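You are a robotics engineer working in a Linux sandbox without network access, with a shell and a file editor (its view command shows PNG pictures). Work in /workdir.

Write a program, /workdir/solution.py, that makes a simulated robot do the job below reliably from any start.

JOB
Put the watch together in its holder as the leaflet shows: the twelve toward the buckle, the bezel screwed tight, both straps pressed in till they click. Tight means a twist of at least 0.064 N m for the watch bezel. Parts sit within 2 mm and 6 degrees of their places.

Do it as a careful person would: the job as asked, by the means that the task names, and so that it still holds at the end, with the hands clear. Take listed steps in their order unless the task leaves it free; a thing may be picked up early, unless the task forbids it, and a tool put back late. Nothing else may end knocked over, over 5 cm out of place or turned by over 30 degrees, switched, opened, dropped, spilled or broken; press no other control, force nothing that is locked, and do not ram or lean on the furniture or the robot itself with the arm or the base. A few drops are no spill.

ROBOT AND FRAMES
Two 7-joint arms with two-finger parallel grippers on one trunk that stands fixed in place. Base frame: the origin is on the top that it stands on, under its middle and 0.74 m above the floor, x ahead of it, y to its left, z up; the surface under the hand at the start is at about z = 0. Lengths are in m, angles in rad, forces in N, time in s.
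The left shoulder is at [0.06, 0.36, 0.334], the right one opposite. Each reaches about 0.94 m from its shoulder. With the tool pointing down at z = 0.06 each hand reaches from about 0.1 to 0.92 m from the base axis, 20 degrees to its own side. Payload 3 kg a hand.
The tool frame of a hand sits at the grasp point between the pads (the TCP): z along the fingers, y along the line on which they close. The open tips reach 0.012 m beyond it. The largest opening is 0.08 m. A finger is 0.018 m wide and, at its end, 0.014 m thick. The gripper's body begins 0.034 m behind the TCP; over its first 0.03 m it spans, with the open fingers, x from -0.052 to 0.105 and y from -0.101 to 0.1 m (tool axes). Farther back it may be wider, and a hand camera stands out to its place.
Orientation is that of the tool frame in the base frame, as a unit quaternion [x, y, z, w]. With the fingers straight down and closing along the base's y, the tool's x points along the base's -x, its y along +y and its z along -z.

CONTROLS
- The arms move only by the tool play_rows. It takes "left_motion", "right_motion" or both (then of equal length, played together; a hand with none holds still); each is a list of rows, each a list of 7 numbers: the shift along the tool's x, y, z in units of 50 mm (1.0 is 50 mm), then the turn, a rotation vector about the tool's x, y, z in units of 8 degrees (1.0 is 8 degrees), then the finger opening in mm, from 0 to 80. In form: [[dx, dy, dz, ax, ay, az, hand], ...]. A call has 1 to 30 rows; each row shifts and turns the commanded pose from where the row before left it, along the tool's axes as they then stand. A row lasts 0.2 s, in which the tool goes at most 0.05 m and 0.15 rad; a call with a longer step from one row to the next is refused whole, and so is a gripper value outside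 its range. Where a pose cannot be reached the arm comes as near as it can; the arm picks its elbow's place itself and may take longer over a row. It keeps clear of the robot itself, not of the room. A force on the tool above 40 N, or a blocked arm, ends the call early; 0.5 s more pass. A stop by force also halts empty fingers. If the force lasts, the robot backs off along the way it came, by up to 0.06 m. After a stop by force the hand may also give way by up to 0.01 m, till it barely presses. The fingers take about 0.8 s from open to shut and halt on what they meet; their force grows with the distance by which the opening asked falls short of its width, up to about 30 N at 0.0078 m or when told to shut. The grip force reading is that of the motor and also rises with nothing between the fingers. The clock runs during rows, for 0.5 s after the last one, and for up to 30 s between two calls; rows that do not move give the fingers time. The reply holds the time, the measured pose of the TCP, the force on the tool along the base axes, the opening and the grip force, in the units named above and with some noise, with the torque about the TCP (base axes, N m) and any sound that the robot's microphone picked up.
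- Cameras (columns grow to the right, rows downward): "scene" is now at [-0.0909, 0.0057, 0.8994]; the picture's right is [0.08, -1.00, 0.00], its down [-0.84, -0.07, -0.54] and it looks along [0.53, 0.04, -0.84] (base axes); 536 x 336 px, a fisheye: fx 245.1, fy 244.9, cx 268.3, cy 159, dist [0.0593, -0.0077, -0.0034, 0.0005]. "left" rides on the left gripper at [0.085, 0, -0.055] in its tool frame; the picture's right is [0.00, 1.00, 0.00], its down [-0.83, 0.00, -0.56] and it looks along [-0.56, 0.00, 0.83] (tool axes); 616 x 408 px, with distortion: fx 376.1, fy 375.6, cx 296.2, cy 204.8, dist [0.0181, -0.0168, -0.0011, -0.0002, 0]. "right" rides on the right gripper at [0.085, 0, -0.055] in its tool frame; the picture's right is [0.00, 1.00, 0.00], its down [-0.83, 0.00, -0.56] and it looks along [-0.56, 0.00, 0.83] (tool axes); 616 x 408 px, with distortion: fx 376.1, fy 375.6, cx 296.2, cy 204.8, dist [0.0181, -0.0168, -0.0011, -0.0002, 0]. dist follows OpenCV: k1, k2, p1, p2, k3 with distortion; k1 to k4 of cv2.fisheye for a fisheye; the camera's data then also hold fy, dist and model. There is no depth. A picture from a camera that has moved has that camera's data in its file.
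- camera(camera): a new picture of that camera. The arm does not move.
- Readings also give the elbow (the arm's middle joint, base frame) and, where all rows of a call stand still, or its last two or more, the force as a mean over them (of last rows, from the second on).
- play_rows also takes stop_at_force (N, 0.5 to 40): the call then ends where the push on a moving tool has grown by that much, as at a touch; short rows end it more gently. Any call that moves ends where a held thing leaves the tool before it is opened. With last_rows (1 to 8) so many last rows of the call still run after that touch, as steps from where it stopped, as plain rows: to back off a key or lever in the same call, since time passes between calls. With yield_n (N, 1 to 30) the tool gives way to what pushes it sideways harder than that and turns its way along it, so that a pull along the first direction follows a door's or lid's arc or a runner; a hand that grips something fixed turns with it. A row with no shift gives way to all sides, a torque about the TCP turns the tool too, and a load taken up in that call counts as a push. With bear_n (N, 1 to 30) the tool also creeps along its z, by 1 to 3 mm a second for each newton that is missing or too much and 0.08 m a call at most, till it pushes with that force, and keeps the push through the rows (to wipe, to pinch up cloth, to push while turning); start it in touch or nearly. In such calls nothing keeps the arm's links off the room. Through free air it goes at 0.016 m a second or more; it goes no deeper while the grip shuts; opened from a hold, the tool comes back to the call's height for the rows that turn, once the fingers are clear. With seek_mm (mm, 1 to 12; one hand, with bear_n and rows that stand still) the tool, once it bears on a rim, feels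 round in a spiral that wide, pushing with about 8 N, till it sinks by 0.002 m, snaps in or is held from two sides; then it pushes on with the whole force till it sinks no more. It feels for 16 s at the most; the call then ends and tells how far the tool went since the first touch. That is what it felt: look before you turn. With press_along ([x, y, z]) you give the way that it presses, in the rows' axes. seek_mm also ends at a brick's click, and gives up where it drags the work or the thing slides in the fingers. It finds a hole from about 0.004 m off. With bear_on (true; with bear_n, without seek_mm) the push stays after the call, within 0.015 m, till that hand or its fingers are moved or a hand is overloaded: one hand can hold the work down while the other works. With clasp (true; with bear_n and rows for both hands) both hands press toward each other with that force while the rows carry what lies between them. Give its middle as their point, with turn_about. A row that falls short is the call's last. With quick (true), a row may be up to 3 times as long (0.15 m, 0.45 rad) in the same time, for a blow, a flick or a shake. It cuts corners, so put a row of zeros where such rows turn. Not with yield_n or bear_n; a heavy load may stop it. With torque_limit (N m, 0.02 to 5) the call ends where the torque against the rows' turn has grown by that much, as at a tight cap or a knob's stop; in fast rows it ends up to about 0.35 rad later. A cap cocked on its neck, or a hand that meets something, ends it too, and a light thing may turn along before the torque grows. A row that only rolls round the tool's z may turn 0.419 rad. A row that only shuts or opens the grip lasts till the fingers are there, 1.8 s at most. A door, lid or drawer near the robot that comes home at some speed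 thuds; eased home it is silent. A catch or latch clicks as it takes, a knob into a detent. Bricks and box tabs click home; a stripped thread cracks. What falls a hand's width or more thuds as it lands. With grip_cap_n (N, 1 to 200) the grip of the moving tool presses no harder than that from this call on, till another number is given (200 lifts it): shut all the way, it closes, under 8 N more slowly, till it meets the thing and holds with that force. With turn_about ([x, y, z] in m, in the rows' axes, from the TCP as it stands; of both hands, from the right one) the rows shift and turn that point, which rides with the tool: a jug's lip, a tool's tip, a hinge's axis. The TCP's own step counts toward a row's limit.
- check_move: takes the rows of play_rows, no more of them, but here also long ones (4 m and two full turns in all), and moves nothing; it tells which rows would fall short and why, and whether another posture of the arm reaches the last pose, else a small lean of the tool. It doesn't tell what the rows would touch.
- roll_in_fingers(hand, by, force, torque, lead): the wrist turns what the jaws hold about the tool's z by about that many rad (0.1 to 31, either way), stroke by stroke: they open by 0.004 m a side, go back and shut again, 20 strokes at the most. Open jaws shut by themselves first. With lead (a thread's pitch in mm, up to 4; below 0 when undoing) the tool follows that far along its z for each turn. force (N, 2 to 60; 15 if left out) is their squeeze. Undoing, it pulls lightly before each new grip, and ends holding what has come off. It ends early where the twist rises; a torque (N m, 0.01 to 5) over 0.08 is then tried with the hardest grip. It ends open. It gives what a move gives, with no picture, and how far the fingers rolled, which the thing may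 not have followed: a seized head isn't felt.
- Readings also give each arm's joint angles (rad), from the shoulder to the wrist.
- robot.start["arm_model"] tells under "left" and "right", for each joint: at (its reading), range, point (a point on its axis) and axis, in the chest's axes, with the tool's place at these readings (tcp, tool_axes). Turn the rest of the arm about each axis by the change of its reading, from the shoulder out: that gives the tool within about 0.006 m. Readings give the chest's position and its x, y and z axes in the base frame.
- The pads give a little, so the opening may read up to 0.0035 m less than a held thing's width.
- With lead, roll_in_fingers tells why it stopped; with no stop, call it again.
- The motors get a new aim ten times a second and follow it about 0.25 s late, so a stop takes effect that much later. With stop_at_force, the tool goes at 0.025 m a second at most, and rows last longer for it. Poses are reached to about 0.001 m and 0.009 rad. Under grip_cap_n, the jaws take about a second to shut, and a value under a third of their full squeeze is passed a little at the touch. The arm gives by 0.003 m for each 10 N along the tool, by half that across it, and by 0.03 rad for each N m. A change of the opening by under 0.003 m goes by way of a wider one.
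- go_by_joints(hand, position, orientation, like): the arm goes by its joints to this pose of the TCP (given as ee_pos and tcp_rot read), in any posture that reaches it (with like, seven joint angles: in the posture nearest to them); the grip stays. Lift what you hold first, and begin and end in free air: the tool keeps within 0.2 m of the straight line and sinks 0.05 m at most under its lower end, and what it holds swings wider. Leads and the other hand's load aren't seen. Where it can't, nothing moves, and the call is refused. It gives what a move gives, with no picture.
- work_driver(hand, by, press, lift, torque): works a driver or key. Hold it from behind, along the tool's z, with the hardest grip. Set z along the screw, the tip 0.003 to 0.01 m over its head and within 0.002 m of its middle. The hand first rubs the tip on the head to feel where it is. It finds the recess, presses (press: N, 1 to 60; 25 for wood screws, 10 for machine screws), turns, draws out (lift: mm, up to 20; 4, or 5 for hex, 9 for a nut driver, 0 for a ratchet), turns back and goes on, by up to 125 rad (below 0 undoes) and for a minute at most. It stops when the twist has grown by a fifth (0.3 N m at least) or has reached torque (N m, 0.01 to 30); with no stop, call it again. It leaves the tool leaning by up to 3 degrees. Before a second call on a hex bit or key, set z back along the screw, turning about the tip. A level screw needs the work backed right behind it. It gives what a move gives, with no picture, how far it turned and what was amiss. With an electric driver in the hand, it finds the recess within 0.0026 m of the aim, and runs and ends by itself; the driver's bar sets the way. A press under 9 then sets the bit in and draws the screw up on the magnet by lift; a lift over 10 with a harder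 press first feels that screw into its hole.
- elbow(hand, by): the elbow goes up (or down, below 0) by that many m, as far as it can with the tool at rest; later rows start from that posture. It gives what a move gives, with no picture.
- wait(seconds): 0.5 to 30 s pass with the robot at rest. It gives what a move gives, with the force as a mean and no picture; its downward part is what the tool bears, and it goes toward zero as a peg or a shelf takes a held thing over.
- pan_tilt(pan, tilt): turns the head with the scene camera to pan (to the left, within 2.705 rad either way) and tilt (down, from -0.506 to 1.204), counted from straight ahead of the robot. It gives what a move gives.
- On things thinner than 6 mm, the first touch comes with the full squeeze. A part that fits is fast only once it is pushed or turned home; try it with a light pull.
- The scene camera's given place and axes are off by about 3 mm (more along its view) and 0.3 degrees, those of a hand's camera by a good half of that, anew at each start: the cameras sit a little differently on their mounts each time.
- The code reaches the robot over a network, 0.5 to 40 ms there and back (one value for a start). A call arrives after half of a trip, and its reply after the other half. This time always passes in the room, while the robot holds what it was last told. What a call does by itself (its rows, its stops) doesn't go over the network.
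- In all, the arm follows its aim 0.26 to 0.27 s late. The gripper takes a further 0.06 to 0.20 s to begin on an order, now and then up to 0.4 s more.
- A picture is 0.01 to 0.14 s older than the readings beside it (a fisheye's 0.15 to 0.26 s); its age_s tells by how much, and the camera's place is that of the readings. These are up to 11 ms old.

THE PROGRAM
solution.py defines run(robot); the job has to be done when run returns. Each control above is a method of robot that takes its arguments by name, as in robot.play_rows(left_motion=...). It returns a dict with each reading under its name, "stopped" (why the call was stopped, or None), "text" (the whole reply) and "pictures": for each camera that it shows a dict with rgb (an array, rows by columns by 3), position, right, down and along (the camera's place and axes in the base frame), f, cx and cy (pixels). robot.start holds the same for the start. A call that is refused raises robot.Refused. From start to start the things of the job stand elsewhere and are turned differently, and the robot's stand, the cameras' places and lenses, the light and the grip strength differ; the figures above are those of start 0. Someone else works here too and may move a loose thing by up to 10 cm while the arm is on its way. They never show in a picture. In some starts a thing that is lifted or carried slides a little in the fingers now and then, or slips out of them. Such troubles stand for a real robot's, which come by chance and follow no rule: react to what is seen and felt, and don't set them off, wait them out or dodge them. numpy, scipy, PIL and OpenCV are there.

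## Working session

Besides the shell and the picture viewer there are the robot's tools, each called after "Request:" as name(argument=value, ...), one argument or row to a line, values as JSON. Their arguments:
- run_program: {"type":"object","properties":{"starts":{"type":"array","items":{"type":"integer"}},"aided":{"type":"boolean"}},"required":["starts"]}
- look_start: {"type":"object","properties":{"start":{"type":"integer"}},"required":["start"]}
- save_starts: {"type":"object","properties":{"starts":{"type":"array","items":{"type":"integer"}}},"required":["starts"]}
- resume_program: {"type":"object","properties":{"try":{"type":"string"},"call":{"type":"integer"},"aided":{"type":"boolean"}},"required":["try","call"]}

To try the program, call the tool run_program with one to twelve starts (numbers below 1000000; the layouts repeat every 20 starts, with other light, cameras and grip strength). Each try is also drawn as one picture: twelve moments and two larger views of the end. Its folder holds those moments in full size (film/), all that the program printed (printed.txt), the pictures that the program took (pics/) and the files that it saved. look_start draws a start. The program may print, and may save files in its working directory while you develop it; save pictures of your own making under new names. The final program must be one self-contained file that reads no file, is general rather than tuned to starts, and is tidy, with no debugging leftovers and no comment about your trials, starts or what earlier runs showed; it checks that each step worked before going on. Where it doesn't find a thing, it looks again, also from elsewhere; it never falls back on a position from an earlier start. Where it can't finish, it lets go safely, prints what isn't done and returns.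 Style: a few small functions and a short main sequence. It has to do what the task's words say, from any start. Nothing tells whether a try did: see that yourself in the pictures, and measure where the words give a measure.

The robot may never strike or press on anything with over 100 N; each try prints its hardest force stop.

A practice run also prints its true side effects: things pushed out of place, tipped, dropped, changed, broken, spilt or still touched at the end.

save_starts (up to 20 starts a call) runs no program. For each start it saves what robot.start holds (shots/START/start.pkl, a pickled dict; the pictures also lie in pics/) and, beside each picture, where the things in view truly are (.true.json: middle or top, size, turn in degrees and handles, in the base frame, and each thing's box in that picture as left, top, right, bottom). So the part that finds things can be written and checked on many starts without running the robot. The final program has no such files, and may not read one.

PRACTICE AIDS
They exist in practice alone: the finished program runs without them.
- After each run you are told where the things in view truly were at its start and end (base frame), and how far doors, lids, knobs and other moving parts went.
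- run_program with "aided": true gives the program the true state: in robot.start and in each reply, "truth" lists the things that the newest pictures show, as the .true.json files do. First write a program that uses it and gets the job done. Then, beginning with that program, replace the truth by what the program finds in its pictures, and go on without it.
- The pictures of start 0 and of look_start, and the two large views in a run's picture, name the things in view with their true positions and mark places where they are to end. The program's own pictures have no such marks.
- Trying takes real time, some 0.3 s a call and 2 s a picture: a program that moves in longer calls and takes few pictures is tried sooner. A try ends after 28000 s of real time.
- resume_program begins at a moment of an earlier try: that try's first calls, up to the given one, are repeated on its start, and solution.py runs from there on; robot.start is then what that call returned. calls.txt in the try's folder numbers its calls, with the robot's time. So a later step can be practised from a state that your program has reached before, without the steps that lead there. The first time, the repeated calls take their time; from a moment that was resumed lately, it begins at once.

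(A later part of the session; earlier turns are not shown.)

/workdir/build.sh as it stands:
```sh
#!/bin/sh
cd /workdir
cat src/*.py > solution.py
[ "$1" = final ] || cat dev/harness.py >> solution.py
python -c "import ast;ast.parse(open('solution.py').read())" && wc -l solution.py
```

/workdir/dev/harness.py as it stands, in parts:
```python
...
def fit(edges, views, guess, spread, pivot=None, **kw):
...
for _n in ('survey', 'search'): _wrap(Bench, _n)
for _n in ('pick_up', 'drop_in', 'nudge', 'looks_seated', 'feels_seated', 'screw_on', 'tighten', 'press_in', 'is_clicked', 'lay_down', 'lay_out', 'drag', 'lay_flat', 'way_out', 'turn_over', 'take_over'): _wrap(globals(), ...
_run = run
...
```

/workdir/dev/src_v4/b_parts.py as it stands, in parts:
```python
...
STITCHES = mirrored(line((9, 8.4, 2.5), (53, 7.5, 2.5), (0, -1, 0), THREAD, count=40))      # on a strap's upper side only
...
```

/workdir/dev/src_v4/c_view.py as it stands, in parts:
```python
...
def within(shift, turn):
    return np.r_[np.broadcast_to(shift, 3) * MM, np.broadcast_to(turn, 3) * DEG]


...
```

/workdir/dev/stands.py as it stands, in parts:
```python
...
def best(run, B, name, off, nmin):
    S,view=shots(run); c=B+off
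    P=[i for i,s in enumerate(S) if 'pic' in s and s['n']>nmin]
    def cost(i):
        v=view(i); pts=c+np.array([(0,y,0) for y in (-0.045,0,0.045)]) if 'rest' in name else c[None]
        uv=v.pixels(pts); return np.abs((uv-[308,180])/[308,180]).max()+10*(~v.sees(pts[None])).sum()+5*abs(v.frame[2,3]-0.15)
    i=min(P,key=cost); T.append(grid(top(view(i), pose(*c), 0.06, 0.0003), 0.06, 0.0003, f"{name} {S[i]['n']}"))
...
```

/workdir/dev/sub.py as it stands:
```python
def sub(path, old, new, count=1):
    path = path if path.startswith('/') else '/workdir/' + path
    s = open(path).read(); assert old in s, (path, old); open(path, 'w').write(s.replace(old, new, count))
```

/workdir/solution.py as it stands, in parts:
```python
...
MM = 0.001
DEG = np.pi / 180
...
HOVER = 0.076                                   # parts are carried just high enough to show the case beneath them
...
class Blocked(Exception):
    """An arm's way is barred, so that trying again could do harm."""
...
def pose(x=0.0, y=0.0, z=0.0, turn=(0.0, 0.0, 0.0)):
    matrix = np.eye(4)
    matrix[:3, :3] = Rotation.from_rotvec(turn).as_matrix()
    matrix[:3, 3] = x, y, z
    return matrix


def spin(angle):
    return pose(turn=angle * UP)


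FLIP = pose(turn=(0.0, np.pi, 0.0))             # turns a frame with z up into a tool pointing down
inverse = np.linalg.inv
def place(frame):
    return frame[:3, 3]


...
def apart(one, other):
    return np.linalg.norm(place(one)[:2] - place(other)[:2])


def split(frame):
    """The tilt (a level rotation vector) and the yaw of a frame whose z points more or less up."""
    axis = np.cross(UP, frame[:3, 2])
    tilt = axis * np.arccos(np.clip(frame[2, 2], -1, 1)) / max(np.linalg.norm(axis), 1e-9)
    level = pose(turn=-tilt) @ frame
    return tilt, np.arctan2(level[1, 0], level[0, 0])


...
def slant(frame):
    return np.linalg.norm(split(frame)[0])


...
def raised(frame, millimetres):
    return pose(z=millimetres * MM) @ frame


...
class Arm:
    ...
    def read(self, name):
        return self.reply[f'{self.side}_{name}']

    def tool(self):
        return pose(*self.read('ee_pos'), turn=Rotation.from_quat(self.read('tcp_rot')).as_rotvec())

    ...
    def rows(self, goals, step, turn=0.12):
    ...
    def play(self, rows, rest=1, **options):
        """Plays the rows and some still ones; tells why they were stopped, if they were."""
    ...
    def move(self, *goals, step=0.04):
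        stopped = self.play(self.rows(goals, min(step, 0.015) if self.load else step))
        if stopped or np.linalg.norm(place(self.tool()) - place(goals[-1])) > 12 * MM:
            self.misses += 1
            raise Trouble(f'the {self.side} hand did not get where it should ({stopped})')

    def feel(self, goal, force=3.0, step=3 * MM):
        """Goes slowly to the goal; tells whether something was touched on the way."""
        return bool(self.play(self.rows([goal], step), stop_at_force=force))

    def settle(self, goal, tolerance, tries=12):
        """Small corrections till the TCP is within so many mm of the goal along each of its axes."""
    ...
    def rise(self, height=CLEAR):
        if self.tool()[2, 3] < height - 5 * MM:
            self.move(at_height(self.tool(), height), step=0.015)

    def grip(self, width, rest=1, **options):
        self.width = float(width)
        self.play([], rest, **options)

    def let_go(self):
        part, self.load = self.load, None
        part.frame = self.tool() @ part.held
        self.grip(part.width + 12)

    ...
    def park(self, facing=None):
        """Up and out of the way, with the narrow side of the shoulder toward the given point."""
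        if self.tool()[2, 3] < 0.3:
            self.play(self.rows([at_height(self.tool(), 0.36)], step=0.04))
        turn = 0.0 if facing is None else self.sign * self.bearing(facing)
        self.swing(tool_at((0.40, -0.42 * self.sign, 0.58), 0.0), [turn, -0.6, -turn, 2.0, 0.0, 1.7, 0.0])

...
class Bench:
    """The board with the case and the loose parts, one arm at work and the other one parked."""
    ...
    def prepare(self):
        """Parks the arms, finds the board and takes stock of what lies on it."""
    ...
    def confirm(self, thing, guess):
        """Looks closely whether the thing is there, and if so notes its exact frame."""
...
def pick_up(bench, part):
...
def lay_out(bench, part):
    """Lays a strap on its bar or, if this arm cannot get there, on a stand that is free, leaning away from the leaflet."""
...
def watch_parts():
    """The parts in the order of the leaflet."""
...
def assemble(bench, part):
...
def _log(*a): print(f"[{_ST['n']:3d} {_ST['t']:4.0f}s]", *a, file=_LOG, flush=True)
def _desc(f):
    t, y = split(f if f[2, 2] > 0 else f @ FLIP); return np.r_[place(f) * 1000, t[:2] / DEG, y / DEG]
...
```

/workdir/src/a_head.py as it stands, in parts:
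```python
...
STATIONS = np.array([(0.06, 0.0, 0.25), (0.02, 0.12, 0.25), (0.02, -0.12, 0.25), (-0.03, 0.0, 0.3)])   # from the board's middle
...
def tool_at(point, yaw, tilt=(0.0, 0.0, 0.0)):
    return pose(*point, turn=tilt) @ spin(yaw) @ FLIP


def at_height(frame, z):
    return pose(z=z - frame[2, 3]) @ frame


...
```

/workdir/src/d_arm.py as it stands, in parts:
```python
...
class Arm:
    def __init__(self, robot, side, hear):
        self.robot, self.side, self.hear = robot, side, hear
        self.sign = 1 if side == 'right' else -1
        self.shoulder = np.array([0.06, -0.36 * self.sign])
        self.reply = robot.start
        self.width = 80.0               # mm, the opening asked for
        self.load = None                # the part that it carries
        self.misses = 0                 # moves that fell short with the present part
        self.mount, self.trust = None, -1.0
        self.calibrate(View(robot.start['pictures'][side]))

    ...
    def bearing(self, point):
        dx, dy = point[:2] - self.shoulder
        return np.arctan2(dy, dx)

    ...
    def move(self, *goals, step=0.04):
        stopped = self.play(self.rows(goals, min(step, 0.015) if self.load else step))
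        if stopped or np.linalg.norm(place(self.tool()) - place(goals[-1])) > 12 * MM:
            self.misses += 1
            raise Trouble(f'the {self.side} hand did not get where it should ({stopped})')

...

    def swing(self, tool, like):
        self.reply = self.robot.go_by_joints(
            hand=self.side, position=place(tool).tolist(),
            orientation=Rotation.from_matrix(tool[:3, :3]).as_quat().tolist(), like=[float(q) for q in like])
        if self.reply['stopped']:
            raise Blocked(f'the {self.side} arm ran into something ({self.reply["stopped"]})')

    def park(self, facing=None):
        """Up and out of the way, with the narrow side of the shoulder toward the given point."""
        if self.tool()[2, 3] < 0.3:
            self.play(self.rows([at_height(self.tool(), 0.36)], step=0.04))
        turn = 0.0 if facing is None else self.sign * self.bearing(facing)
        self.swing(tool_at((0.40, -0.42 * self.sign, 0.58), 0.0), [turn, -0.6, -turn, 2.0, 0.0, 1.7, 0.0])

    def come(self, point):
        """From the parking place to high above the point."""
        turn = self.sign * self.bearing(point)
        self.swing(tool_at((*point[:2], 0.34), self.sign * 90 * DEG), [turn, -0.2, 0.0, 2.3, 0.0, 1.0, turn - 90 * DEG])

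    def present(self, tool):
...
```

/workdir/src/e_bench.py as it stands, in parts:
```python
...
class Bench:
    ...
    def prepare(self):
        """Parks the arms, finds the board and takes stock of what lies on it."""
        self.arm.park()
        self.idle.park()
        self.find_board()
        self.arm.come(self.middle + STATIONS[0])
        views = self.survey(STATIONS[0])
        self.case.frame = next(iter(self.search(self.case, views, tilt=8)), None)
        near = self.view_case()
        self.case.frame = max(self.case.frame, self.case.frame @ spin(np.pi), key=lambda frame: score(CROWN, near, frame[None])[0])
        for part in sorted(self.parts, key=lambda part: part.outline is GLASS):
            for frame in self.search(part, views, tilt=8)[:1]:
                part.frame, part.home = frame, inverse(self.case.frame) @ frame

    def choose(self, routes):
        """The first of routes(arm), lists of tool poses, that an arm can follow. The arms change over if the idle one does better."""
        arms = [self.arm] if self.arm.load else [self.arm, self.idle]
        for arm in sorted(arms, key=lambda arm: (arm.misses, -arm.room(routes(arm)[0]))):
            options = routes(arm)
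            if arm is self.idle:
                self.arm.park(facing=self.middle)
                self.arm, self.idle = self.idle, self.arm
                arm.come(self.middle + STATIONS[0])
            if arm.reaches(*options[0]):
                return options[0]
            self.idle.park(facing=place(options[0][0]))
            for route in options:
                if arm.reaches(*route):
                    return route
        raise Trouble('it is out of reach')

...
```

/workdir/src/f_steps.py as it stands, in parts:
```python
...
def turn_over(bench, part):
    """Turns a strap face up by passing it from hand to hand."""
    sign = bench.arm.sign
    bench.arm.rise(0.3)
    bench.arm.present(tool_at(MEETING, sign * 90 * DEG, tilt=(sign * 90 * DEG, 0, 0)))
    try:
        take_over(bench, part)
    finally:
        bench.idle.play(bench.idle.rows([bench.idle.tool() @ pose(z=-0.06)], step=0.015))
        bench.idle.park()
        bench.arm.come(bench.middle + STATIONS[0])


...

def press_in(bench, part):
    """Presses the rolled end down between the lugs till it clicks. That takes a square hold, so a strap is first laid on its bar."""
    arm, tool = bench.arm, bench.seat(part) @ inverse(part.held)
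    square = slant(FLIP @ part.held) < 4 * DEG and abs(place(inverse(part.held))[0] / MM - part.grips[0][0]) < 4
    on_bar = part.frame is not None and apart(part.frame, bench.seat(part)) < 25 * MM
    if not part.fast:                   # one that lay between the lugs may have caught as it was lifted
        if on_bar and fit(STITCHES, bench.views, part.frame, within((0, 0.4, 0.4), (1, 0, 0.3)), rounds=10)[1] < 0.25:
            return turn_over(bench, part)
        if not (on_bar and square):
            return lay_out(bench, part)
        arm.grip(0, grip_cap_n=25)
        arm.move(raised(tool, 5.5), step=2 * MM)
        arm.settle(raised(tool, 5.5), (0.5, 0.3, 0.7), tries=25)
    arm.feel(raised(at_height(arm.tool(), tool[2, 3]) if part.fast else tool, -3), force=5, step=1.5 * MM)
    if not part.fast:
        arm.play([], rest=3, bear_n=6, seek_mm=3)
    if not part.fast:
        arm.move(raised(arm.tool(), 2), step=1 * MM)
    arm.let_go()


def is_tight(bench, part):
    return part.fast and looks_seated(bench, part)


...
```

Request:
run_program(
  starts=[64,60],
  aided=true,
)

```text
start 64: the program ran to its end; ended at 3642 s after 2979 calls; force stops 0; side effects: none; picture: runs/053_start64/film.png
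truly, at the start (base frame, m): watch movement middle [0.203, 0.15, 0.026], turned -115.0 degrees; watch bezel middle [0.143, -0.118, 0.027], turned -90.0 degrees; buckle strap middle [0.267, -0.063, 0.024], turned -90.0 degrees; long watch strap middle [0.267, 0.161, 0.023], turned -90.0 degrees; watch leaflet middle [0.436, 0.111, 0.133], turned -83.0 degrees
truly, at the end (base frame, m): watch movement middle [0.203, 0.15, 0.026], turned -115.0 degrees; dial rim middle [0.203, -0.05, 0.024], turned -90.0 degrees; watch bezel middle [0.143, -0.118, 0.027], turned -90.0 degrees; buckle strap middle [0.267, -0.063, 0.024], turned -90.0 degrees; long watch strap middle [0.138, 0.138, 0.04], turned -89.0 degrees
1 [0.3, 0.9, 0.3, -0.2, -1.6, -0.2] False outward [0.9, 0.6, -0.3, -0.3, -1.3, -0.2] True
2 trouble the case is not in sight
3 trouble the case is not in sight
4 trouble the case is not in sight
5 trouble the case is not in sight
6 trouble the case is not in sight
7 trouble the case is not in sight
8 trouble the case is not in sight
9 trouble the right hand did not get where it should (None)
10 trouble the case is not in sight
11 trouble the case is not in sight
12 trouble the case is not in sight
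13 trouble the case is not in sight
14 trouble the case is not in sight
15 trouble the case is not in sight
16 trouble the case is not in sight
17 trouble the case is not in sight
18 trouble the case is not in sight
19 trouble the case is not in sight
20 trouble the case is not in sight
21 trouble the case is not in sight
22 trouble the case is not in sight
23 trouble the case is not in sight
24 trouble the case is not in sight
25 trouble the case is not in sight
26 trouble the case is not in sight
27 trouble the case is not in sight
28 trouble the case is not in sight
29 trouble the case is not in sight
30 trouble the case is not in sight
31 trouble the case is not in sight
32 trouble the case is not in sight
33 trouble the case is not in sight
34 trouble the case is not in sight
35 trouble the case is not in sight
calls 2979 robot s 3642 real s 4878

start 60: the program ran to its end; ended at 216 s after 162 calls; force stops 0; side effects: none; picture: runs/053_start60/film.png
truly, at the start (base frame, m): watch movement middle [0.303, 0.1, 0.026], turned -115.0 degrees; watch bezel middle [0.243, -0.168, 0.027], turned -90.0 degrees; buckle strap middle [0.367, -0.113, 0.024], turned -90.0 degrees; long watch strap middle [0.367, 0.111, 0.023], turned -90.0 degrees; watch leaflet middle [0.549, -0.047, 0.133], turned -81.0 degrees; cloth basket middle [0.423, -0.5, 0.04], turned -90.0 degrees; purple display cloth middle [0.487, -0.548, 0.034]; pink polishing cloth middle [0.341, -0.484, 0.04]
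truly, at the end (base frame, m): watch movement middle [0.305, 0.1, 0.026], turned -116.0 degrees; watch bezel middle [0.243, -0.168, 0.027], turned -91.0 degrees; buckle strap middle [0.367, -0.114, 0.024], turned -90.0 degrees; long watch strap middle [0.239, 0.078, 0.033], turned -90.0 degrees
1 [0.7, 0.1, -0.3, 0.2, 0.3, 0.2] True
2 [0.3, -0.1, -0.1, -0.2, 1.5, -0.0] True
3 [0.0, -0.1, 0.4, 0.3, 1.3, 0.2] True
4 [0.8, 0.4, 0.0, -0.2, -0.8, -0.0] False inward [-0.0, 0.3, -0.7, -0.2, -0.6, -0.1] True
does not pop
calls 162 robot s 216 real s 294
```

```bash
cd /workdir; awk '/^\[ ?(4[5-9]|[5-7][0-9]) /' runs/053_start64/log.txt | grep -v -E "CHECK" | cut -c1-215 | head -70; tail -8 runs/053_start64/log.txt
```

```text
[ 49   81s]   fit LONG_STRAP [137.7  86.7  31.2  -0.4  -0.5  89.6] q=0.95 moved [-0.  -0.4 -0.1] [-0.4 -0.5 -0.5] q0=0.86
[ 49   81s] > pick_up long strap
[ 52   82s]   fit LONG_STRAP [137.7  86.4  31.2  -0.4  -0.5  89.6] q=0.94 moved [ 0.1 -0.4  0. ] [ 0. -0. -0.] q0=0.94
[ 53   86s]     feel right 1 calls, err [ 1.8 -0.4  1.5] at [138.2 108.9  37.5  -0.    0.   89.6] 
[ 54   87s]     settle right 1 calls, err [ 0.8  0.1  0.1] at [137.7 109.9  38.9  -0.    0.   89.6] 
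[ 55   89s]     grip 0 0.0205 10.2 [-0.6, -0.2, -0.4] [0.0, 0.0, -0.02] right [ 0.9  0.5  0.4  2.4 -0.6  0.3  0.3]
[ 56   90s]         truth long watch strap [138. 141.  43. -90.   0.]
[ 56   90s]     feel right 1 calls, err [-0.2 -0.3 -0.2] at [137.9 110.1  49.1  -0.    0.   89.6] 
[ 57   91s]     grip 0 0.0205 23.4 [0.7, -0.8, 0.2] [0.01, -0.02, 0.03] right [ 0.9  0.4  0.5  2.4 -0.5  0.4  0.2]
[ 58   93s]         truth long watch strap [139. 129.  41. -90.   2.]
[ 60   95s]     settle right 2 calls, err [ 0.2  0.2  0.3] at [ 137.8   97.4   44.9    1.7    0.2   89.7] 
[ 61   97s]     play_rows stopped in row 7 (right hand): TOUCH HEARD None [ 137.4   97.6   40. ] [-0.8, 0.2, 1.9] [-0.03, 0.0, -0.03] 0.0205 [ 0.9  0.4  0.4  2.5 -0.6  0.3  0.3]
[ 61   97s]         truth long watch strap [138. 128.  34. -90.   0.]
[ 61   97s]         truth open watch case [136.  50.  36. -89.   3.]
[ 61   97s]     feel right 1 calls, err [-0.1  0.6 -3.2] at [ 137.4   97.6   40.     1.9    0.3   89.7] True
[ 62   99s]     TEXT play_rows None ['heard: snap']
[ 62   99s]     play_rows  HEARD snap [ 137.7   98.2   39.3] [1.0, -1.1, 3.5] [-0.15, -0.01, -0.03] 0.0205 [ 0.9  0.4  0.4  2.5 -0.6  0.3  0.3]
[ 62   99s]         truth open watch case [136.  51.  35. -89.   0.]
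[ 65  106s]         truth open watch case [136.  51.  35. -91.   1.]
[ 66  110s]     TEXT play_rows None ['heard: pop']
[ 66  110s]     play_rows  HEARD pop [ 136.7   98.9   38.7] [0.1, 0.1, 0.7] [0.0, 0.02, 0.01] 0.0205 [ 0.9  0.4  0.4  2.5 -0.6  0.3  0.3]
[ 66  110s]         truth long watch strap [136. 128.  33. -89.   0.]
[ 67  111s]     TEXT play_rows None ['heard: snap']
[ 67  111s]     play_rows  HEARD snap [ 137.2   98.8   46. ] [0.0, 0.1, -1.2] [0.02, -0.01, 0.0] 0.0205 [ 0.9  0.4  0.4  2.5 -0.6  0.3  0.3]
[ 67  111s]         truth long watch strap [137. 128.  41. -89.   0.]
[ 67  111s]         truth open watch case [135.  50.  42. -90.   0.]
[ 68  112s]         truth long watch strap [138. 138.  39. -89.   2.]
[ 68  112s]         truth open watch case [137.  60.  43. -89.   2.]
[ 69  113s]     play_rows stopped in row 2 (right hand): TOUCH HEARD None [ 138.2  109.    43.7] [-0.2, 0.0, 0.1] [0.01, -0.04, 0.0] 0.0205 [ 0.9  0.5  0.4  2.4 -0.6  0.3  0.2]
[ 69  113s]         truth long watch strap [138. 138.  37. -89.   2.]
[ 69  113s]         truth open watch case [137.  60.  41. -90.   2.]
[ 69  113s]     feel right 1 calls, err [ 0.5  0.1 -4.6] at [ 138.2  109.    43.7    0.3    0.3   90.2] True
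[ 70  114s]         truth long watch strap [138. 138.  40. -89.   0.]
[ 70  114s]         truth open watch case [137.  60.  41. -90.   0.]
[ 70  114s]     grip 32 0.0325 0.1 [0.7, 0.1, 0.3] [0.01, 0.01, -0.01] right [ 0.9  0.5  0.4  2.4 -0.6  0.3  0.2]
[ 77  119s]   fit CASE [136.6  48.2  39.2   0.    0.  -90.3] q=0.24 moved [-1.5 -1.2 -2. ] [ 0.   0.  -0.2] q0=0.06
[ 77  119s]   fit CASE [138.9  59.3  46.7   0.    0.  -89.7] q=0.54 moved [  0.8  10.    5.5] [ 0.   0.   0.3] q0=0.06
[ 77  119s] > search case
[ 77  119s] < search [138.8  59.2  46.9   0.1  -0.4 -89.7] [ 211.5  161.6   33.6  -11.9   -9.3 -120.2]
   buckle strap: [267. -63.  24. -90.   0.]
   long watch strap: [138. 138.  40. -89.   0.]
   open watch case: [137.  60.  41. -90.   0.]
   watch board: [188.  50.  18. -90.   0.]
   movement spacer ring: [143. 215.  25. -90.   0.]
   dial rim: [203. -50.  24. -90.   0.]
   watch glass: [213.  50.  24. -90.   0.]
   cloth basket: [ 323. -450.   40.  -90.    0.]
```

View /workdir/runs/053_start64/film.png

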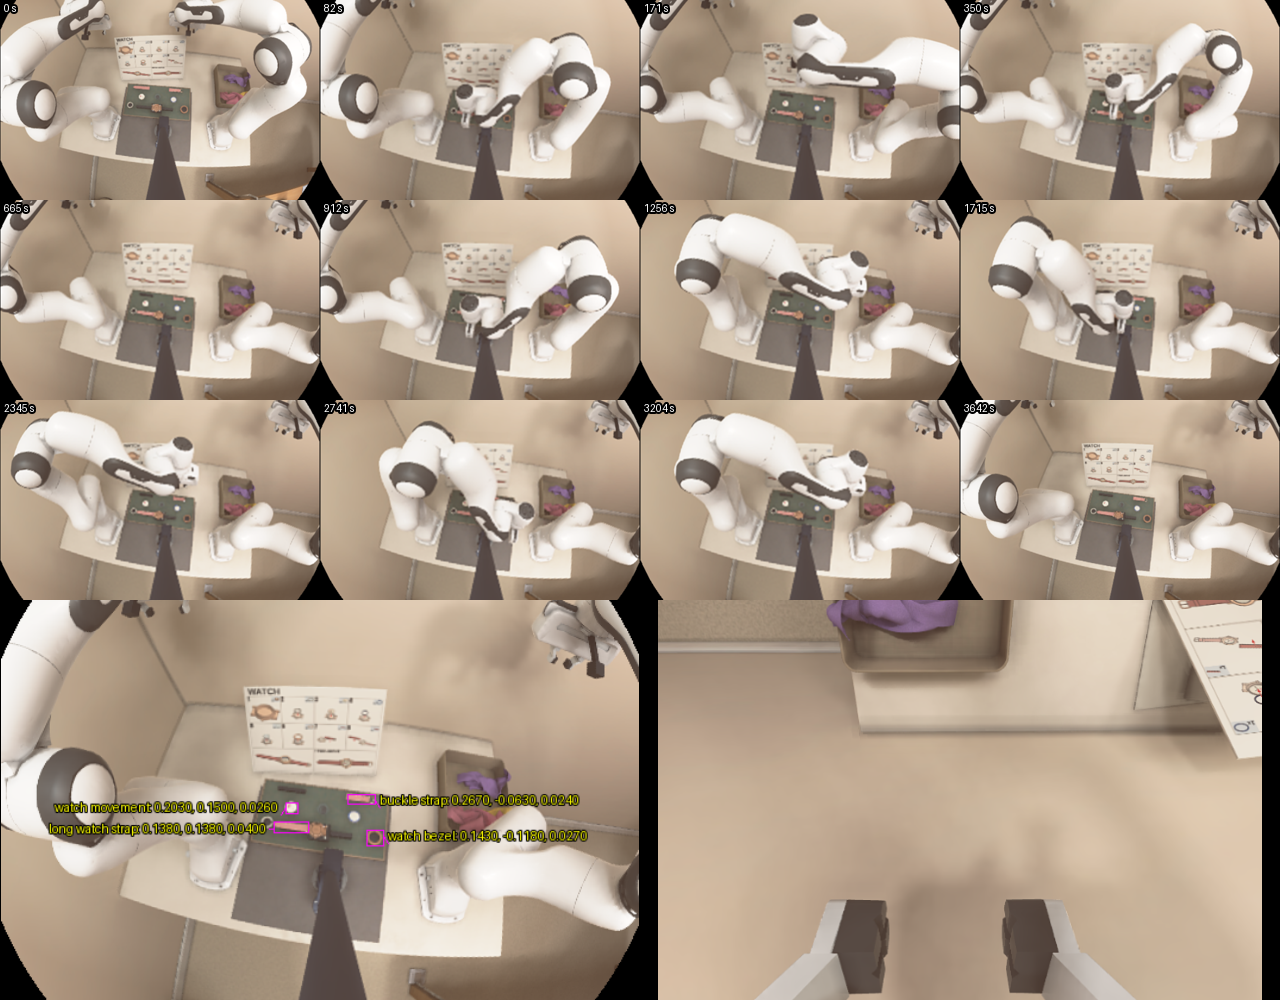

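```bash
cd /workdir; cat > dev/exp_click.py <<'E'

# ======== experiment: when does a strap click
def _run(robot):
    parts = watch_parts(); bench = Bench(robot, parts); bench.prepare()
    rnd = np.random.default_rng(int(robot.start['pictures']['scene']['rgb'].sum() % 1000))
    assemble(bench, parts[5]); bench.clicked.clear()
    part = parts[6]; bench.present = part; t0 = _time.time()
    def rel(arm):
        d = inverse(bench.seat(part)) @ arm.tool() @ part.held
        return np.round(np.r_[place(d) * 1000, Rotation.from_matrix(d[:3, :3]).as_rotvec() / DEG], 1).tolist()
    for trial in range(40):
        if _time.time() - t0 > 1100: break
        bench.arm.rise(HOVER)
        if not bench.confirm(bench.case, bench.case.frame) or not bench.confirm(part, part.frame): print('lost'); break
        pick_up(bench, part); arm = bench.arm
        if not (apart(part.frame, bench.seat(part)) < 25 * MM and slant(FLIP @ part.held) < 4 * DEG and abs(place(inverse(part.held))[0] / MM - 24) < 4):
            lay_out(bench, part); continue
        off = pose(rnd.uniform(-1.0, 1.2) * MM, rnd.uniform(-0.4, 0.4) * MM, 0, turn=(0, rnd.uniform(-2.5, 2.5) * DEG, 0))
        seat = bench.seat(part); tool = seat @ off @ inverse(part.held)
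        arm.grip(0, grip_cap_n=25)
        arm.move(raised(tool, 5.5), step=2 * MM)
        arm.settle(raised(tool, 5.5), (0.5, 0.4, 0.7), tries=6)
        arm.feel(raised(tool, -3), force=5, step=1.5 * MM)
        out = [trial, rel(arm), part.fast]
        def about(**k): return seat @ pose(**k) @ inverse(seat) @ arm.tool()
        acts = dict(hold=lambda: arm.play([], rest=6, bear_n=4),
                    inward=lambda: arm.play(arm.rows([about(x=-1.3 * MM)], 0.5 * MM), rest=2, bear_n=4),
                    outward=lambda: arm.play(arm.rows([about(x=1.3 * MM)], 0.5 * MM), rest=2, bear_n=4),
                    nose=lambda: arm.play(arm.rows([about(turn=(0, -2.5 * DEG, 0))], MM, turn=0.015), rest=2, bear_n=4),
                    tail=lambda: arm.play(arm.rows([about(turn=(0, 2.5 * DEG, 0))], MM, turn=0.015), rest=2, bear_n=4))
        for name in ['hold', *rnd.permutation(list(acts)[1:])]:
            if not part.fast:
                acts[name](); out += [name, rel(arm), part.fast]
        print(*out)
        for k in range(4):
            if part.fast: arm.play(arm.rows([about(turn=(0, 0, (-1) ** trial * 3 * DEG))], MM, turn=0.03))
        if part.fast: print('does not pop'); arm.let_go(); break
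        arm.play(arm.rows([about(x=5 * MM, z=0.5 * MM)], 2 * MM))
        if part.fast: print('snapped again'); arm.let_go(); break
        arm.move(raised(arm.tool(), 8), step=3 * MM)
        if part.fast: print('snapped again on lifting'); arm.feel(raised(arm.tool(), -9)); arm.let_go(); break
        spot = seat @ pose(x=12 * MM) @ inverse(part.held)
        arm.move(raised(spot, 6)); arm.feel(spot, force=2.5, step=2 * MM); arm.let_go()
    bench.arm.park()
E
./build.sh; cat dev/exp_click.py >> solution.py
```

```text
1121 solution.py
```

Request:
run_program(
  starts=[64,60],
  aided=true,
)

```text
start 64: the program ran to its end; ended at 245 s after 212 calls; force stops 0; side effects: none; picture: runs/054_start64/film.png
truly, at the start (base frame, m): watch movement middle [0.203, 0.15, 0.026], turned -115.0 degrees; watch bezel middle [0.143, -0.118, 0.027], turned -90.0 degrees; buckle strap middle [0.267, -0.063, 0.024], turned -90.0 degrees; long watch strap middle [0.267, 0.161, 0.023], turned -90.0 degrees; watch leaflet middle [0.436, 0.111, 0.133], turned -83.0 degrees
truly, at the end (base frame, m): watch movement middle [0.204, 0.15, 0.026], turned -115.0 degrees; watch bezel middle [0.143, -0.118, 0.027], turned -90.0 degrees; buckle strap middle [0.139, -0.019, 0.034], turned -90.0 degrees; long watch strap middle [0.145, 0.128, 0.033], turned -98.0 degrees
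1 [0.0, -0.0, 0.1, -0.2, -0.9, 0.3] True
2 [2.1, -1.0, 3.7, -0.0, -1.0, 0.0] False hold [2.3, -1.1, 3.4, -0.0, -1.0, -0.1] False tail [2.0, -1.5, 3.7, 0.2, 1.7, 0.0] False outward [2.7, -1.2, 3.7, 0.2, 1.7, 0.0] False inward [2.2, -1.3, 3.7, 0.2, 1.7, 0.0] False nose [1.9, -1.2, 3.5, -0.1, -0.7, 0.0] False
3 [-0.3, 0.1, 2.0, -0.1, 1.6, -0.1] False hold [-0.3, 0.1, 1.1, -0.3, 1.8, -0.1] True
does not pop
calls 212 robot s 245 real s 392

start 60: the program ran to its end; ended at 248 s after 194 calls; force stops 0; side effects: none; picture: runs/054_start60/film.png
truly, at the start (base frame, m): watch movement middle [0.303, 0.1, 0.026], turned -115.0 degrees; watch bezel middle [0.243, -0.168, 0.027], turned -90.0 degrees; buckle strap middle [0.367, -0.113, 0.024], turned -90.0 degrees; long watch strap middle [0.367, 0.111, 0.023], turned -90.0 degrees; watch leaflet middle [0.549, -0.047, 0.133], turned -81.0 degrees; cloth basket middle [0.423, -0.5, 0.04], turned -90.0 degrees; purple display cloth middle [0.487, -0.548, 0.034]; pink polishing cloth middle [0.341, -0.484, 0.04]
truly, at the end (base frame, m): watch movement middle [0.303, 0.101, 0.026], turned -115.0 degrees; dial rim middle [0.303, -0.099, 0.024], turned -90.0 degrees; watch glass middle [0.313, 0.001, 0.024], turned -90.0 degrees; watch bezel middle [0.243, -0.167, 0.027], turned -90.0 degrees; buckle strap middle [0.239, -0.068, 0.034], turned -90.0 degrees; long watch strap middle [0.243, 0.079, 0.033], turned -96.0 degrees
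1 [0.3, -0.1, -0.7, 0.3, 0.6, -0.0] True
2 [0.2, 0.6, 0.5, -0.2, 2.3, -0.0] True
3 [0.7, 0.7, 3.2, -0.0, 2.0, 0.1] False hold [0.9, 0.6, 2.9, 0.1, 2.1, 0.1] False outward [1.9, 0.4, 3.1, 0.1, 2.1, 0.1] False nose [1.1, 0.3, 0.9, -0.1, -0.3, 0.3] False inward [0.4, 0.1, -0.8, -0.2, -0.6, 0.3] True
snapped again
calls 194 robot s 248 real s 377
```

```bash
cd /workdir; cat > dev/exp_wiggle.py <<'E'

# ======== experiment: follow-up motions from a pressed but unclicked strap
def _run(robot):
    heard = []
    arm = Arm(robot, 'right', heard.append); arm.width = 0.0
    print('at', _desc(arm.tool()), arm.read('opening'), robot.start.get('heard'))
    for t in robot.start.get('truth') or []:
        if 'strap' in t['name'] or 'case' in t['name']: print(t['name'], t['centre'], t['yaw'], t['tilt'])
    seat = pose(*place(arm.tool()) + [0, -0.024, -0.008]) @ spin(90 * DEG)
    def about(**k): return seat @ pose(**k) @ inverse(seat) @ arm.tool()
    acts = dict(hold=lambda: arm.play([], rest=6, bear_n=4),
                hard=lambda: arm.play([], rest=8, bear_n=12),
                inward=lambda: arm.play(arm.rows([about(x=-1.3 * MM)], 0.5 * MM), rest=2, bear_n=4),
                outward=lambda: arm.play(arm.rows([about(x=1.3 * MM)], 0.5 * MM), rest=2, bear_n=4),
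                left=lambda: arm.play(arm.rows([about(y=1.2 * MM)], 0.5 * MM), rest=2, bear_n=4),
                right=lambda: arm.play(arm.rows([about(y=-1.2 * MM)], 0.5 * MM), rest=2, bear_n=4),
                nose=lambda: arm.play(arm.rows([about(turn=(0, -2.5 * DEG, 0))], MM, turn=0.015), rest=2, bear_n=4),
                tail=lambda: arm.play(arm.rows([about(turn=(0, 2.5 * DEG, 0))], MM, turn=0.015), rest=2, bear_n=4))
    for name in ORDER.split():
        acts[name](); print(name, heard[-1], _desc(arm.tool()), arm.read('force'), arm.read('ft_torque'))
        if 'snap' in heard[-1]: break
E
cat > dev/wig.sh <<'E'
#!/bin/sh
cd /workdir; ./build.sh; echo "ORDER = '$1'" >> solution.py; cat dev/exp_wiggle.py >> solution.py
E
chmod +x dev/wig.sh; dev/wig.sh "hold hard inward outward nose tail"; sed -n 285,290p runs/052_start64/calls.txt
```

```text
1121 solution.py
285 445.7 s play_rows
286 448.1 s play_rows
287 450.0 s play_rows
288 451.5 s play_rows
289 452.9 s play_rows
290 453.9 s play_rows
```

Request:
resume_program(
  try="052_start64",
  call=288,
  aided=true,
)

```text
start 64: the program crashed; ended at 456 s after 0 calls; force stops 0; side effects: wa long strap is still touched; picture: runs/055_start64/film.png
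truly, at the start (base frame, m): watch movement middle [0.203, 0.15, 0.026], turned -115.0 degrees; watch bezel middle [0.143, -0.118, 0.027], turned -90.0 degrees; buckle strap middle [0.267, -0.063, 0.024], turned -90.0 degrees; long watch strap middle [0.267, 0.161, 0.023], turned -90.0 degrees; watch leaflet middle [0.436, 0.111, 0.133], turned -83.0 degrees
truly, at the end (base frame, m): watch movement middle [0.202, 0.149, 0.026], turned -115.0 degrees; watch glass middle [0.212, 0.049, 0.024], turned -90.0 degrees; watch bezel middle [0.143, -0.119, 0.027], turned -90.0 degrees; buckle strap middle [0.138, -0.021, 0.035], turned -91.0 degrees; long watch strap middle [0.138, 0.127, 0.033], turned -90.0 degrees; open watch case middle [0.136, 0.049, 0.035], turned -90.0 degrees; watch board middle [0.187, 0.049, 0.018], turned -90.0 degrees; watch leaflet middle [0.436, 0.111, 0.133], turned -83.0 degrees
calls 0 robot s 0 real s 0
Traceback (most recent call last):
  File "solution.py", line 1117, in run
    try: _run(_Spy(robot))
         ~~~~^^^^^^^^^^^^^
  File "solution.py", line 1127, in _run
    arm = Arm(robot, 'right', heard.append); arm.width = 0.0
  File "solution.py", line 331, in __init__
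    self.calibrate(View(robot.start['pictures'][side]))
                        ~~~~~~~~~~~~~~~~~~~~~~~^^^^^^
KeyError: 'right'
```

```bash
cd /workdir; python - <<'E'
import sys; sys.path.insert(0,'dev')
from sub import sub
sub('dev/exp_wiggle.py',"    arm = Arm(robot, 'right', heard.append)","    robot.start['pictures'] = {'right': robot.camera(camera='right')['pictures']['right']}\n    Arm.calibrate = lambda *a: None\n    arm = Arm(robot, 'right', heard.append)")
E
dev/wig.sh "hold hard inward outward nose tail"
```

```text
1121 solution.py
```

Request:
resume_program(
  try="052_start64",
  call=288,
  aided=true,
)

```text
start 64: the program ran to its end; ended at 458 s after 2 calls; force stops 0; side effects: wa long strap is still touched; picture: runs/056_start64/film.png
truly, at the start (base frame, m): watch movement middle [0.203, 0.15, 0.026], turned -115.0 degrees; watch bezel middle [0.143, -0.118, 0.027], turned -90.0 degrees; buckle strap middle [0.267, -0.063, 0.024], turned -90.0 degrees; long watch strap middle [0.267, 0.161, 0.023], turned -90.0 degrees; watch leaflet middle [0.436, 0.111, 0.133], turned -83.0 degrees
truly, at the end (base frame, m): watch movement middle [0.202, 0.149, 0.026], turned -115.0 degrees; watch glass middle [0.212, 0.049, 0.024], turned -90.0 degrees; watch bezel middle [0.143, -0.119, 0.027], turned -90.0 degrees; buckle strap middle [0.138, -0.021, 0.035], turned -91.0 degrees; long watch strap middle [0.138, 0.127, 0.033], turned -90.0 degrees; open watch case middle [0.136, 0.049, 0.035], turned -90.0 degrees; watch board middle [0.187, 0.049, 0.018], turned -90.0 degrees; watch leaflet middle [0.436, 0.111, 0.133], turned -83.0 degrees
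at [ 137.6   97.6   38.2    0.2    0.4   89.6] 0.0203 pop
buckle strap [0.138, -0.021, 0.035] -91.0 0
long watch strap [0.138, 0.127, 0.033] -90.0 0
open watch case [0.136, 0.049, 0.035] -90.0 0
hold snap [ 137.4   97.9   38.2    0.2    0.3   89.5] [-0.5, -2.4, 6.3] [-0.01, -0.08, -0.08]
calls 2 robot s 458 real s 5
```

```bash
cd /workdir/dev; python - <<'E'
from sub import sub
s=open('/workdir/src/f_steps.py').read()
a=s.index('def press_in'); b=s.index('def is_tight')
s=s[:a]+'''def coax(arm, part, seat):
    """For a strap that has not clicked at the first push: feels for the gap, slides it to and fro under pressure, then eases it."""
    arm.play([], rest=3, bear_n=6, seek_mm=3)
    for shift in (0.0, -1.2, 1.2, 1.2, -1.2):
        if not part.fast:
            arm.play(arm.rows([pose(*seat[:3, 0] * shift * MM) @ arm.tool()], step=0.5 * MM), rest=3, bear_n=5)
    if not part.fast:
        arm.move(raised(arm.tool(), 2), step=1 * MM)


def press_in(bench, part):
    """Presses the rolled end down between the lugs till it clicks. That takes a square hold, so a strap is first laid on its bar."""
    arm, seat = bench.arm, bench.seat(part)
    tool = seat @ inverse(part.held)
    square = slant(FLIP @ part.held) < 4 * DEG and abs(place(inverse(part.held))[0] / MM - part.grips[0][0]) < 4
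    on_bar = part.frame is not None and apart(part.frame, seat) < 25 * MM
    if part.fast:                       # it lay between the lugs and caught as it was lifted: straight back down
        tool = at_height(arm.tool(), tool[2, 3])
    elif on_bar and fit(STITCHES, bench.views, part.frame, within((0, 0.4, 0.4), (1, 0, 0.3)), rounds=10)[1] < 0.25:
        return turn_over(bench, part)
    elif not (on_bar and square):
        return lay_out(bench, part)
    else:
        arm.grip(0, grip_cap_n=25)
        arm.move(raised(tool, 5.5), step=2 * MM)
        arm.settle(raised(tool, 5.5), (0.5, 0.3, 0.7), tries=25)
    arm.feel(raised(tool, -3), force=5, step=1.5 * MM)
    if not part.fast:
        coax(arm, part, seat)
    arm.let_go()


'''+s[b:]
open('/workdir/src/f_steps.py','w').write(s)
sub('src/d_arm.py','''        self.misses = 0                 # moves that fell short with the present part
''','''        self.misses = 0                 # moves that fell short with the present part
        self.poised = False             # it is over the board, in a posture that has not let it down
''')
sub('src/d_arm.py','''            self.misses += 1
''','''            self.misses, self.poised = self.misses + 1, False
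''')
sub('src/d_arm.py','''[turn, -0.6, -turn, 2.0, 0.0, 1.7, 0.0])
''','''[turn, -0.6, -turn, 2.0, 0.0, 1.7, 0.0])
        self.poised = False
''')
sub('src/d_arm.py','''        """From the parking place to high above the point."""
        turn = self.sign * self.bearing(point)
        self.swing(tool_at((*point[:2], 0.34), self.sign * 90 * DEG), [turn, -0.2, 0.0, 2.3, 0.0, 1.0, turn - 90 * DEG])
''','''        """To high above the point, in the posture that reaches best."""
        turn = self.sign * self.bearing(point)
        self.swing(tool_at((*point[:2], 0.34), self.sign * 90 * DEG), [turn, -0.2, 0.0, 2.3, 0.0, 1.0, turn - 90 * DEG])
        self.poised = True
''')
sub('src/d_arm.py','''        if self.tool()[2, 3] < 0.3:
            self.play(self.rows([at_height(self.tool(), 0.36)], step=0.04))
        turn = 0.0''','''        turn = 0.0''')
sub('src/d_arm.py','''    def swing(self, tool, like):
''','''    def swing(self, tool, like):
        """Goes by the joints, once the hand is above the leaflet's top."""
        if self.tool()[2, 3] < 0.3:
            self.play(self.rows([at_height(self.tool(), 0.36)], step=0.015 if self.load else 0.04))
''')
sub('src/f_steps.py','''    bench.arm.rise(0.3)
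    bench.arm.present''','''    bench.arm.present''')
sub('src/e_bench.py','''key=lambda arm: (arm.misses, -arm''','''key=lambda arm: (arm.misses // 2, -arm''')
sub('src/e_bench.py','''                self.arm, self.idle = self.idle, self.arm
                arm.come(self.middle + STATIONS[0])
''','''                self.arm, self.idle = self.idle, self.arm
            if not arm.poised:
                arm.come(self.middle + STATIONS[0])
''')
sub('src/e_bench.py','''        self.arm.come(self.middle + STATIONS[0])
        views = self.survey''','''        self.arm.come(self.middle + STATIONS[0])
        views = self.survey''')
sub('dev/harness.py',"'lay_down', ","'lay_down', 'coax', ")
E
cd ..; grep -n -B2 -A22 "def choose" src/e_bench.py
```

```text
90-                part.frame, part.home = frame, inverse(self.case.frame) @ frame
91-
92:    def choose(self, routes):
93-        """The first of routes(arm), lists of tool poses, that an arm can follow. The arms change over if the idle one does better."""
94-        arms = [self.arm] if self.arm.load else [self.arm, self.idle]
95-        for arm in sorted(arms, key=lambda arm: (arm.misses // 2, -arm.room(routes(arm)[0]))):
96-            options = routes(arm)
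97-            if arm is self.idle:
98-                self.arm.park(facing=self.middle)
99-                self.arm, self.idle = self.idle, self.arm
100-            if not arm.poised:
101-                arm.come(self.middle + STATIONS[0])
102-            if arm.reaches(*options[0]):
103-                return options[0]
104-            self.idle.park(facing=place(options[0][0]))
105-            for route in options:
106-                if arm.reaches(*route):
107-                    return route
108-        raise Trouble('it is out of reach')
109-
110-    def pictures(self, routes):
111-        self.arm.rise()
112-        self.views = []
113-        for tool in self.choose(routes):
114-            self.arm.move(tool)
```

```bash
cd /workdir; cat > dev/exp_slip.py <<'E'

# ======== experiment: drop parts on purpose while they are carried
_play, _DROPS, _T0 = Arm.play, {}, _time.time()
def _play2(self, rows, rest=1, **options):
    if _time.time() - _T0 > 2300: raise Blocked('experiment timed out')
    if 'rnd' not in _ST: _ST['rnd'] = np.random.default_rng(int(self.robot.start['pictures']['scene']['rgb'].sum()))
    rnd, part = _ST['rnd'], self.load
    if part and any(k in part.name for k in WHICH) and _DROPS.get(part.name, 0) < TIMES and not options and 4 < len(rows) < 28 and np.abs(np.array(rows)[:, :2]).sum() > 1.0:
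        _DROPS[part.name] = _DROPS.get(part.name, 0) + 1
        k = int(rnd.integers(1, len(rows)))
        rows = [list(r) for r in rows[:k + 3]]
        for r in rows[k:]: r[6] = part.width + 10
        self.reply = self.robot.play_rows(**{f'{self.side}_motion': rows + [[0.0] * 6 + [part.width + 10]] * 3})
        _log('DROP', part.name, _desc(self.tool()))
        print('DROP', part.name)
        return _play(self, [], 1)
    return _play(self, rows, rest, **options)
Arm.play = _play2
E
./build.sh; echo "WHICH, TIMES = ['strap'], 1" >> solution.py; cat dev/exp_slip.py >> solution.py
```

```text
1136 solution.py
```

Request:
run_program(
  starts=[80,84,94,83,99,88],
  aided=true,
)

```text
start 80: the program ran to its end; ended at 1488 s after 932 calls; force stops 0; side effects: none; picture: runs/057_start80/film.png
truly, at the start (base frame, m): watch movement middle [0.303, 0.1, 0.026], turned -115.0 degrees; watch bezel middle [0.243, -0.168, 0.027], turned -90.0 degrees; buckle strap middle [0.367, -0.113, 0.024], turned -90.0 degrees; long watch strap middle [0.367, 0.111, 0.023], turned -90.0 degrees; watch leaflet middle [0.549, -0.048, 0.133], turned -81.0 degrees; watch board middle [0.288, 0.0, 0.018], turned -90.0 degrees; open watch case middle [0.236, 0.0, 0.035], turned -90.0 degrees; pink polishing cloth middle [0.341, -0.484, 0.04]; cloth basket middle [0.423, -0.5, 0.04], turned -90.0 degrees
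truly, at the end (base frame, m): watch movement middle [0.238, 0.001, 0.034], turned -88.0 degrees; dial rim middle [0.238, 0.0, 0.038], turned -89.0 degrees; watch glass middle [0.238, 0.0, 0.04], turned -88.0 degrees; watch bezel middle [0.238, 0.001, 0.04], turned -91.0 degrees; buckle strap middle [0.273, -0.08, 0.022], turned -141.0 degrees; long watch strap middle [0.222, -0.088, 0.019], turned 89.0 degrees; open watch case middle [0.236, 0.001, 0.035], turned -91.0 degrees; watch board middle [0.288, 0.0, 0.018], turned -90.0 degrees; watch leaflet middle [0.549, -0.048, 0.133], turned -81.0 degrees; pink polishing cloth middle [0.341, -0.484, 0.04]; cloth basket middle [0.423, -0.5, 0.04], turned -90.0 degrees
DROP buckle strap
buckle strap: it slipped out of the fingers
buckle strap: it is not in sight
buckle strap: it is not in sight
buckle strap: it is not in sight
buckle strap: it is not in sight
buckle strap: it is not in sight
buckle strap: it is not in sight
buckle strap: it is not in sight
buckle strap: it is not in sight
buckle strap: it is not in sight
buckle strap: it is not in sight
Stopped: experiment timed out.
The hand could not be drawn back: experiment timed out.
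Not done: buckle strap, long strap.
calls 932 robot s 1482 real s 2302

start 84: the program ran to its end; ended at 733 s after 544 calls; force stops 0; side effects: none; picture: runs/057_start84/film.png
truly, at the start (base frame, m): watch movement middle [0.203, 0.15, 0.026], turned -115.0 degrees; watch bezel middle [0.143, -0.118, 0.027], turned -90.0 degrees; buckle strap middle [0.267, -0.063, 0.024], turned -90.0 degrees; long watch strap middle [0.267, 0.161, 0.023], turned -90.0 degrees; watch leaflet middle [0.436, 0.111, 0.133], turned -83.0 degrees; watch board middle [0.188, 0.05, 0.018], turned -90.0 degrees; open watch case middle [0.136, 0.05, 0.035], turned -90.0 degrees
truly, at the end (base frame, m): watch bezel middle [0.138, 0.051, 0.04], turned -90.0 degrees; buckle strap middle [0.138, -0.019, 0.034], turned -90.0 degrees; long watch strap middle [0.138, 0.129, 0.033], turned -90.0 degrees
DROP buckle strap
buckle strap: it slipped out of the fingers
DROP long strap
long strap: it slipped out of the fingers
long strap: something is in the way of the fingers
The watch is together.
calls 544 robot s 733 real s 1252

start 94: the program ran to its end; ended at 507 s after 373 calls; force stops 0; side effects: none; picture: runs/057_start94/film.png
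truly, at the start (base frame, m): watch movement middle [0.303, 0.3, 0.026], turned -115.0 degrees; watch bezel middle [0.243, 0.032, 0.027], turned -90.0 degrees; buckle strap middle [0.367, 0.087, 0.024], turned -90.0 degrees; long watch strap middle [0.367, 0.311, 0.023], turned -90.0 degrees; watch leaflet middle [0.53, 0.145, 0.133], turned -86.0 degrees
truly, at the end (base frame, m): watch bezel middle [0.238, 0.201, 0.04], turned -90.0 degrees; buckle strap middle [0.324, 0.127, 0.012], turned -75.0 degrees; long watch strap middle [0.367, 0.311, 0.023], turned -90.0 degrees
DROP buckle strap
buckle strap: it slipped out of the fingers
Stopped: it found no way there; nothing moved.
Not done: buckle strap, long strap.
calls 373 robot s 507 real s 867

start 83: the program ran to its end; ended at 1052 s after 1054 calls; force stops 1, the hardest at 40 N; side effects: none; picture: runs/057_start83/film.png
truly, at the start (base frame, m): watch movement middle [0.253, 0.2, 0.026], turned -115.0 degrees; watch bezel middle [0.193, -0.068, 0.027], turned -90.0 degrees; buckle strap middle [0.317, -0.013, 0.024], turned -90.0 degrees; long watch strap middle [0.317, 0.211, 0.023], turned -90.0 degrees; watch leaflet middle [0.473, 0.01, 0.133], turned -87.0 degrees
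truly, at the end (base frame, m): watch movement middle [0.186, 0.105, 0.034], turned -89.0 degrees; dial rim middle [0.185, 0.105, 0.038], turned -90.0 degrees; watch glass middle [0.186, 0.105, 0.04], turned -90.0 degrees; watch bezel middle [0.185, 0.105, 0.04], turned -90.0 degrees; buckle strap middle [0.185, 0.035, 0.034], turned -90.0 degrees; long watch strap middle [0.219, 0.27, 0.011], turned -100.0 degrees
DROP buckle strap
buckle strap: it slipped out of the fingers
buckle strap: the fingers did not close on it
DROP long strap
long strap: it slipped out of the fingers
long strap: it slipped out of the fingers
long strap: something is in the way of the fingers
long strap: something is in the way of the fingers
long strap: something is in the way of the fingers
long strap: something is in the way of the fingers
long strap: the right hand did not get where it should (None)
long strap: something is in the way of the fingers
long strap: something is in the way of the fingers
long strap: something is in the way of the fingers
long strap: something is in the way of the fingers
long strap: the right hand did not get where it should (None)
long strap: something is in the way of the fingers
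long strap: something is in the way of the fingers
long strap: something is in the way of the fingers
long strap: something is in the way of the fingers
Stopped: the long strap could not be fitted.
Not done: long strap.
calls 1054 robot s 1052 real s 1877

start 99: the program ran to its end; ended at 653 s after 475 calls; force stops 0; side effects: none; picture: runs/057_start99/film.png
truly, at the start (base frame, m): watch movement middle [0.253, 0.1, 0.026], turned -115.0 degrees; watch bezel middle [0.193, -0.168, 0.027], turned -90.0 degrees; buckle strap middle [0.317, -0.113, 0.024], turned -90.0 degrees; long watch strap middle [0.317, 0.111, 0.023], turned -90.0 degrees; watch leaflet middle [0.501, -0.047, 0.133], turned -98.0 degrees; purple display cloth middle [0.437, -0.548, 0.034]; cloth basket middle [0.373, -0.5, 0.04], turned -90.0 degrees; pink polishing cloth middle [0.291, -0.484, 0.04]; watch board middle [0.238, 0.0, 0.018], turned -90.0 degrees
truly, at the end (base frame, m): watch movement middle [0.188, 0.0, 0.034], turned -91.0 degrees; dial rim middle [0.188, 0.0, 0.038], turned -90.0 degrees; watch glass middle [0.188, 0.0, 0.04], turned -91.0 degrees; watch bezel middle [0.188, 0.0, 0.04], turned -91.0 degrees; buckle strap middle [0.187, -0.07, 0.034], turned -91.0 degrees; long watch strap middle [0.189, 0.078, 0.033], turned -90.0 degrees
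DROP buckle strap
buckle strap: it slipped out of the fingers
DROP long strap
long strap: it slipped out of the fingers
long strap: something is in the way of the fingers
long strap: it slipped out of the fingers
The watch is together.
calls 475 robot s 653 real s 1115

start 88: the program ran to its end; ended at 609 s after 435 calls; force stops 1, the hardest at 40 N; side effects: none; picture: runs/057_start88/film.png
truly, at the start (base frame, m): movement spacer ring middle [0.243, 0.265, 0.025], turned -90.0 degrees; watch movement middle [0.303, 0.2, 0.026], turned -115.0 degrees; watch bezel middle [0.243, -0.068, 0.027], turned -90.0 degrees; buckle strap middle [0.367, -0.013, 0.024], turned -90.0 degrees; long watch strap middle [0.367, 0.211, 0.023], turned -90.0 degrees; watch leaflet middle [0.552, 0.184, 0.133], turned -89.0 degrees
truly, at the end (base frame, m): watch bezel middle [0.238, 0.1, 0.04], turned -90.0 degrees; buckle strap middle [0.238, 0.03, 0.034], turned -90.0 degrees; long watch strap middle [0.237, 0.178, 0.033], turned -90.0 degrees
DROP buckle strap
buckle strap: it slipped out of the fingers
buckle strap: the fingers did not close on it
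DROP long strap
long strap: it slipped out of the fingers
The watch is together.
calls 435 robot s 609 real s 1071
```

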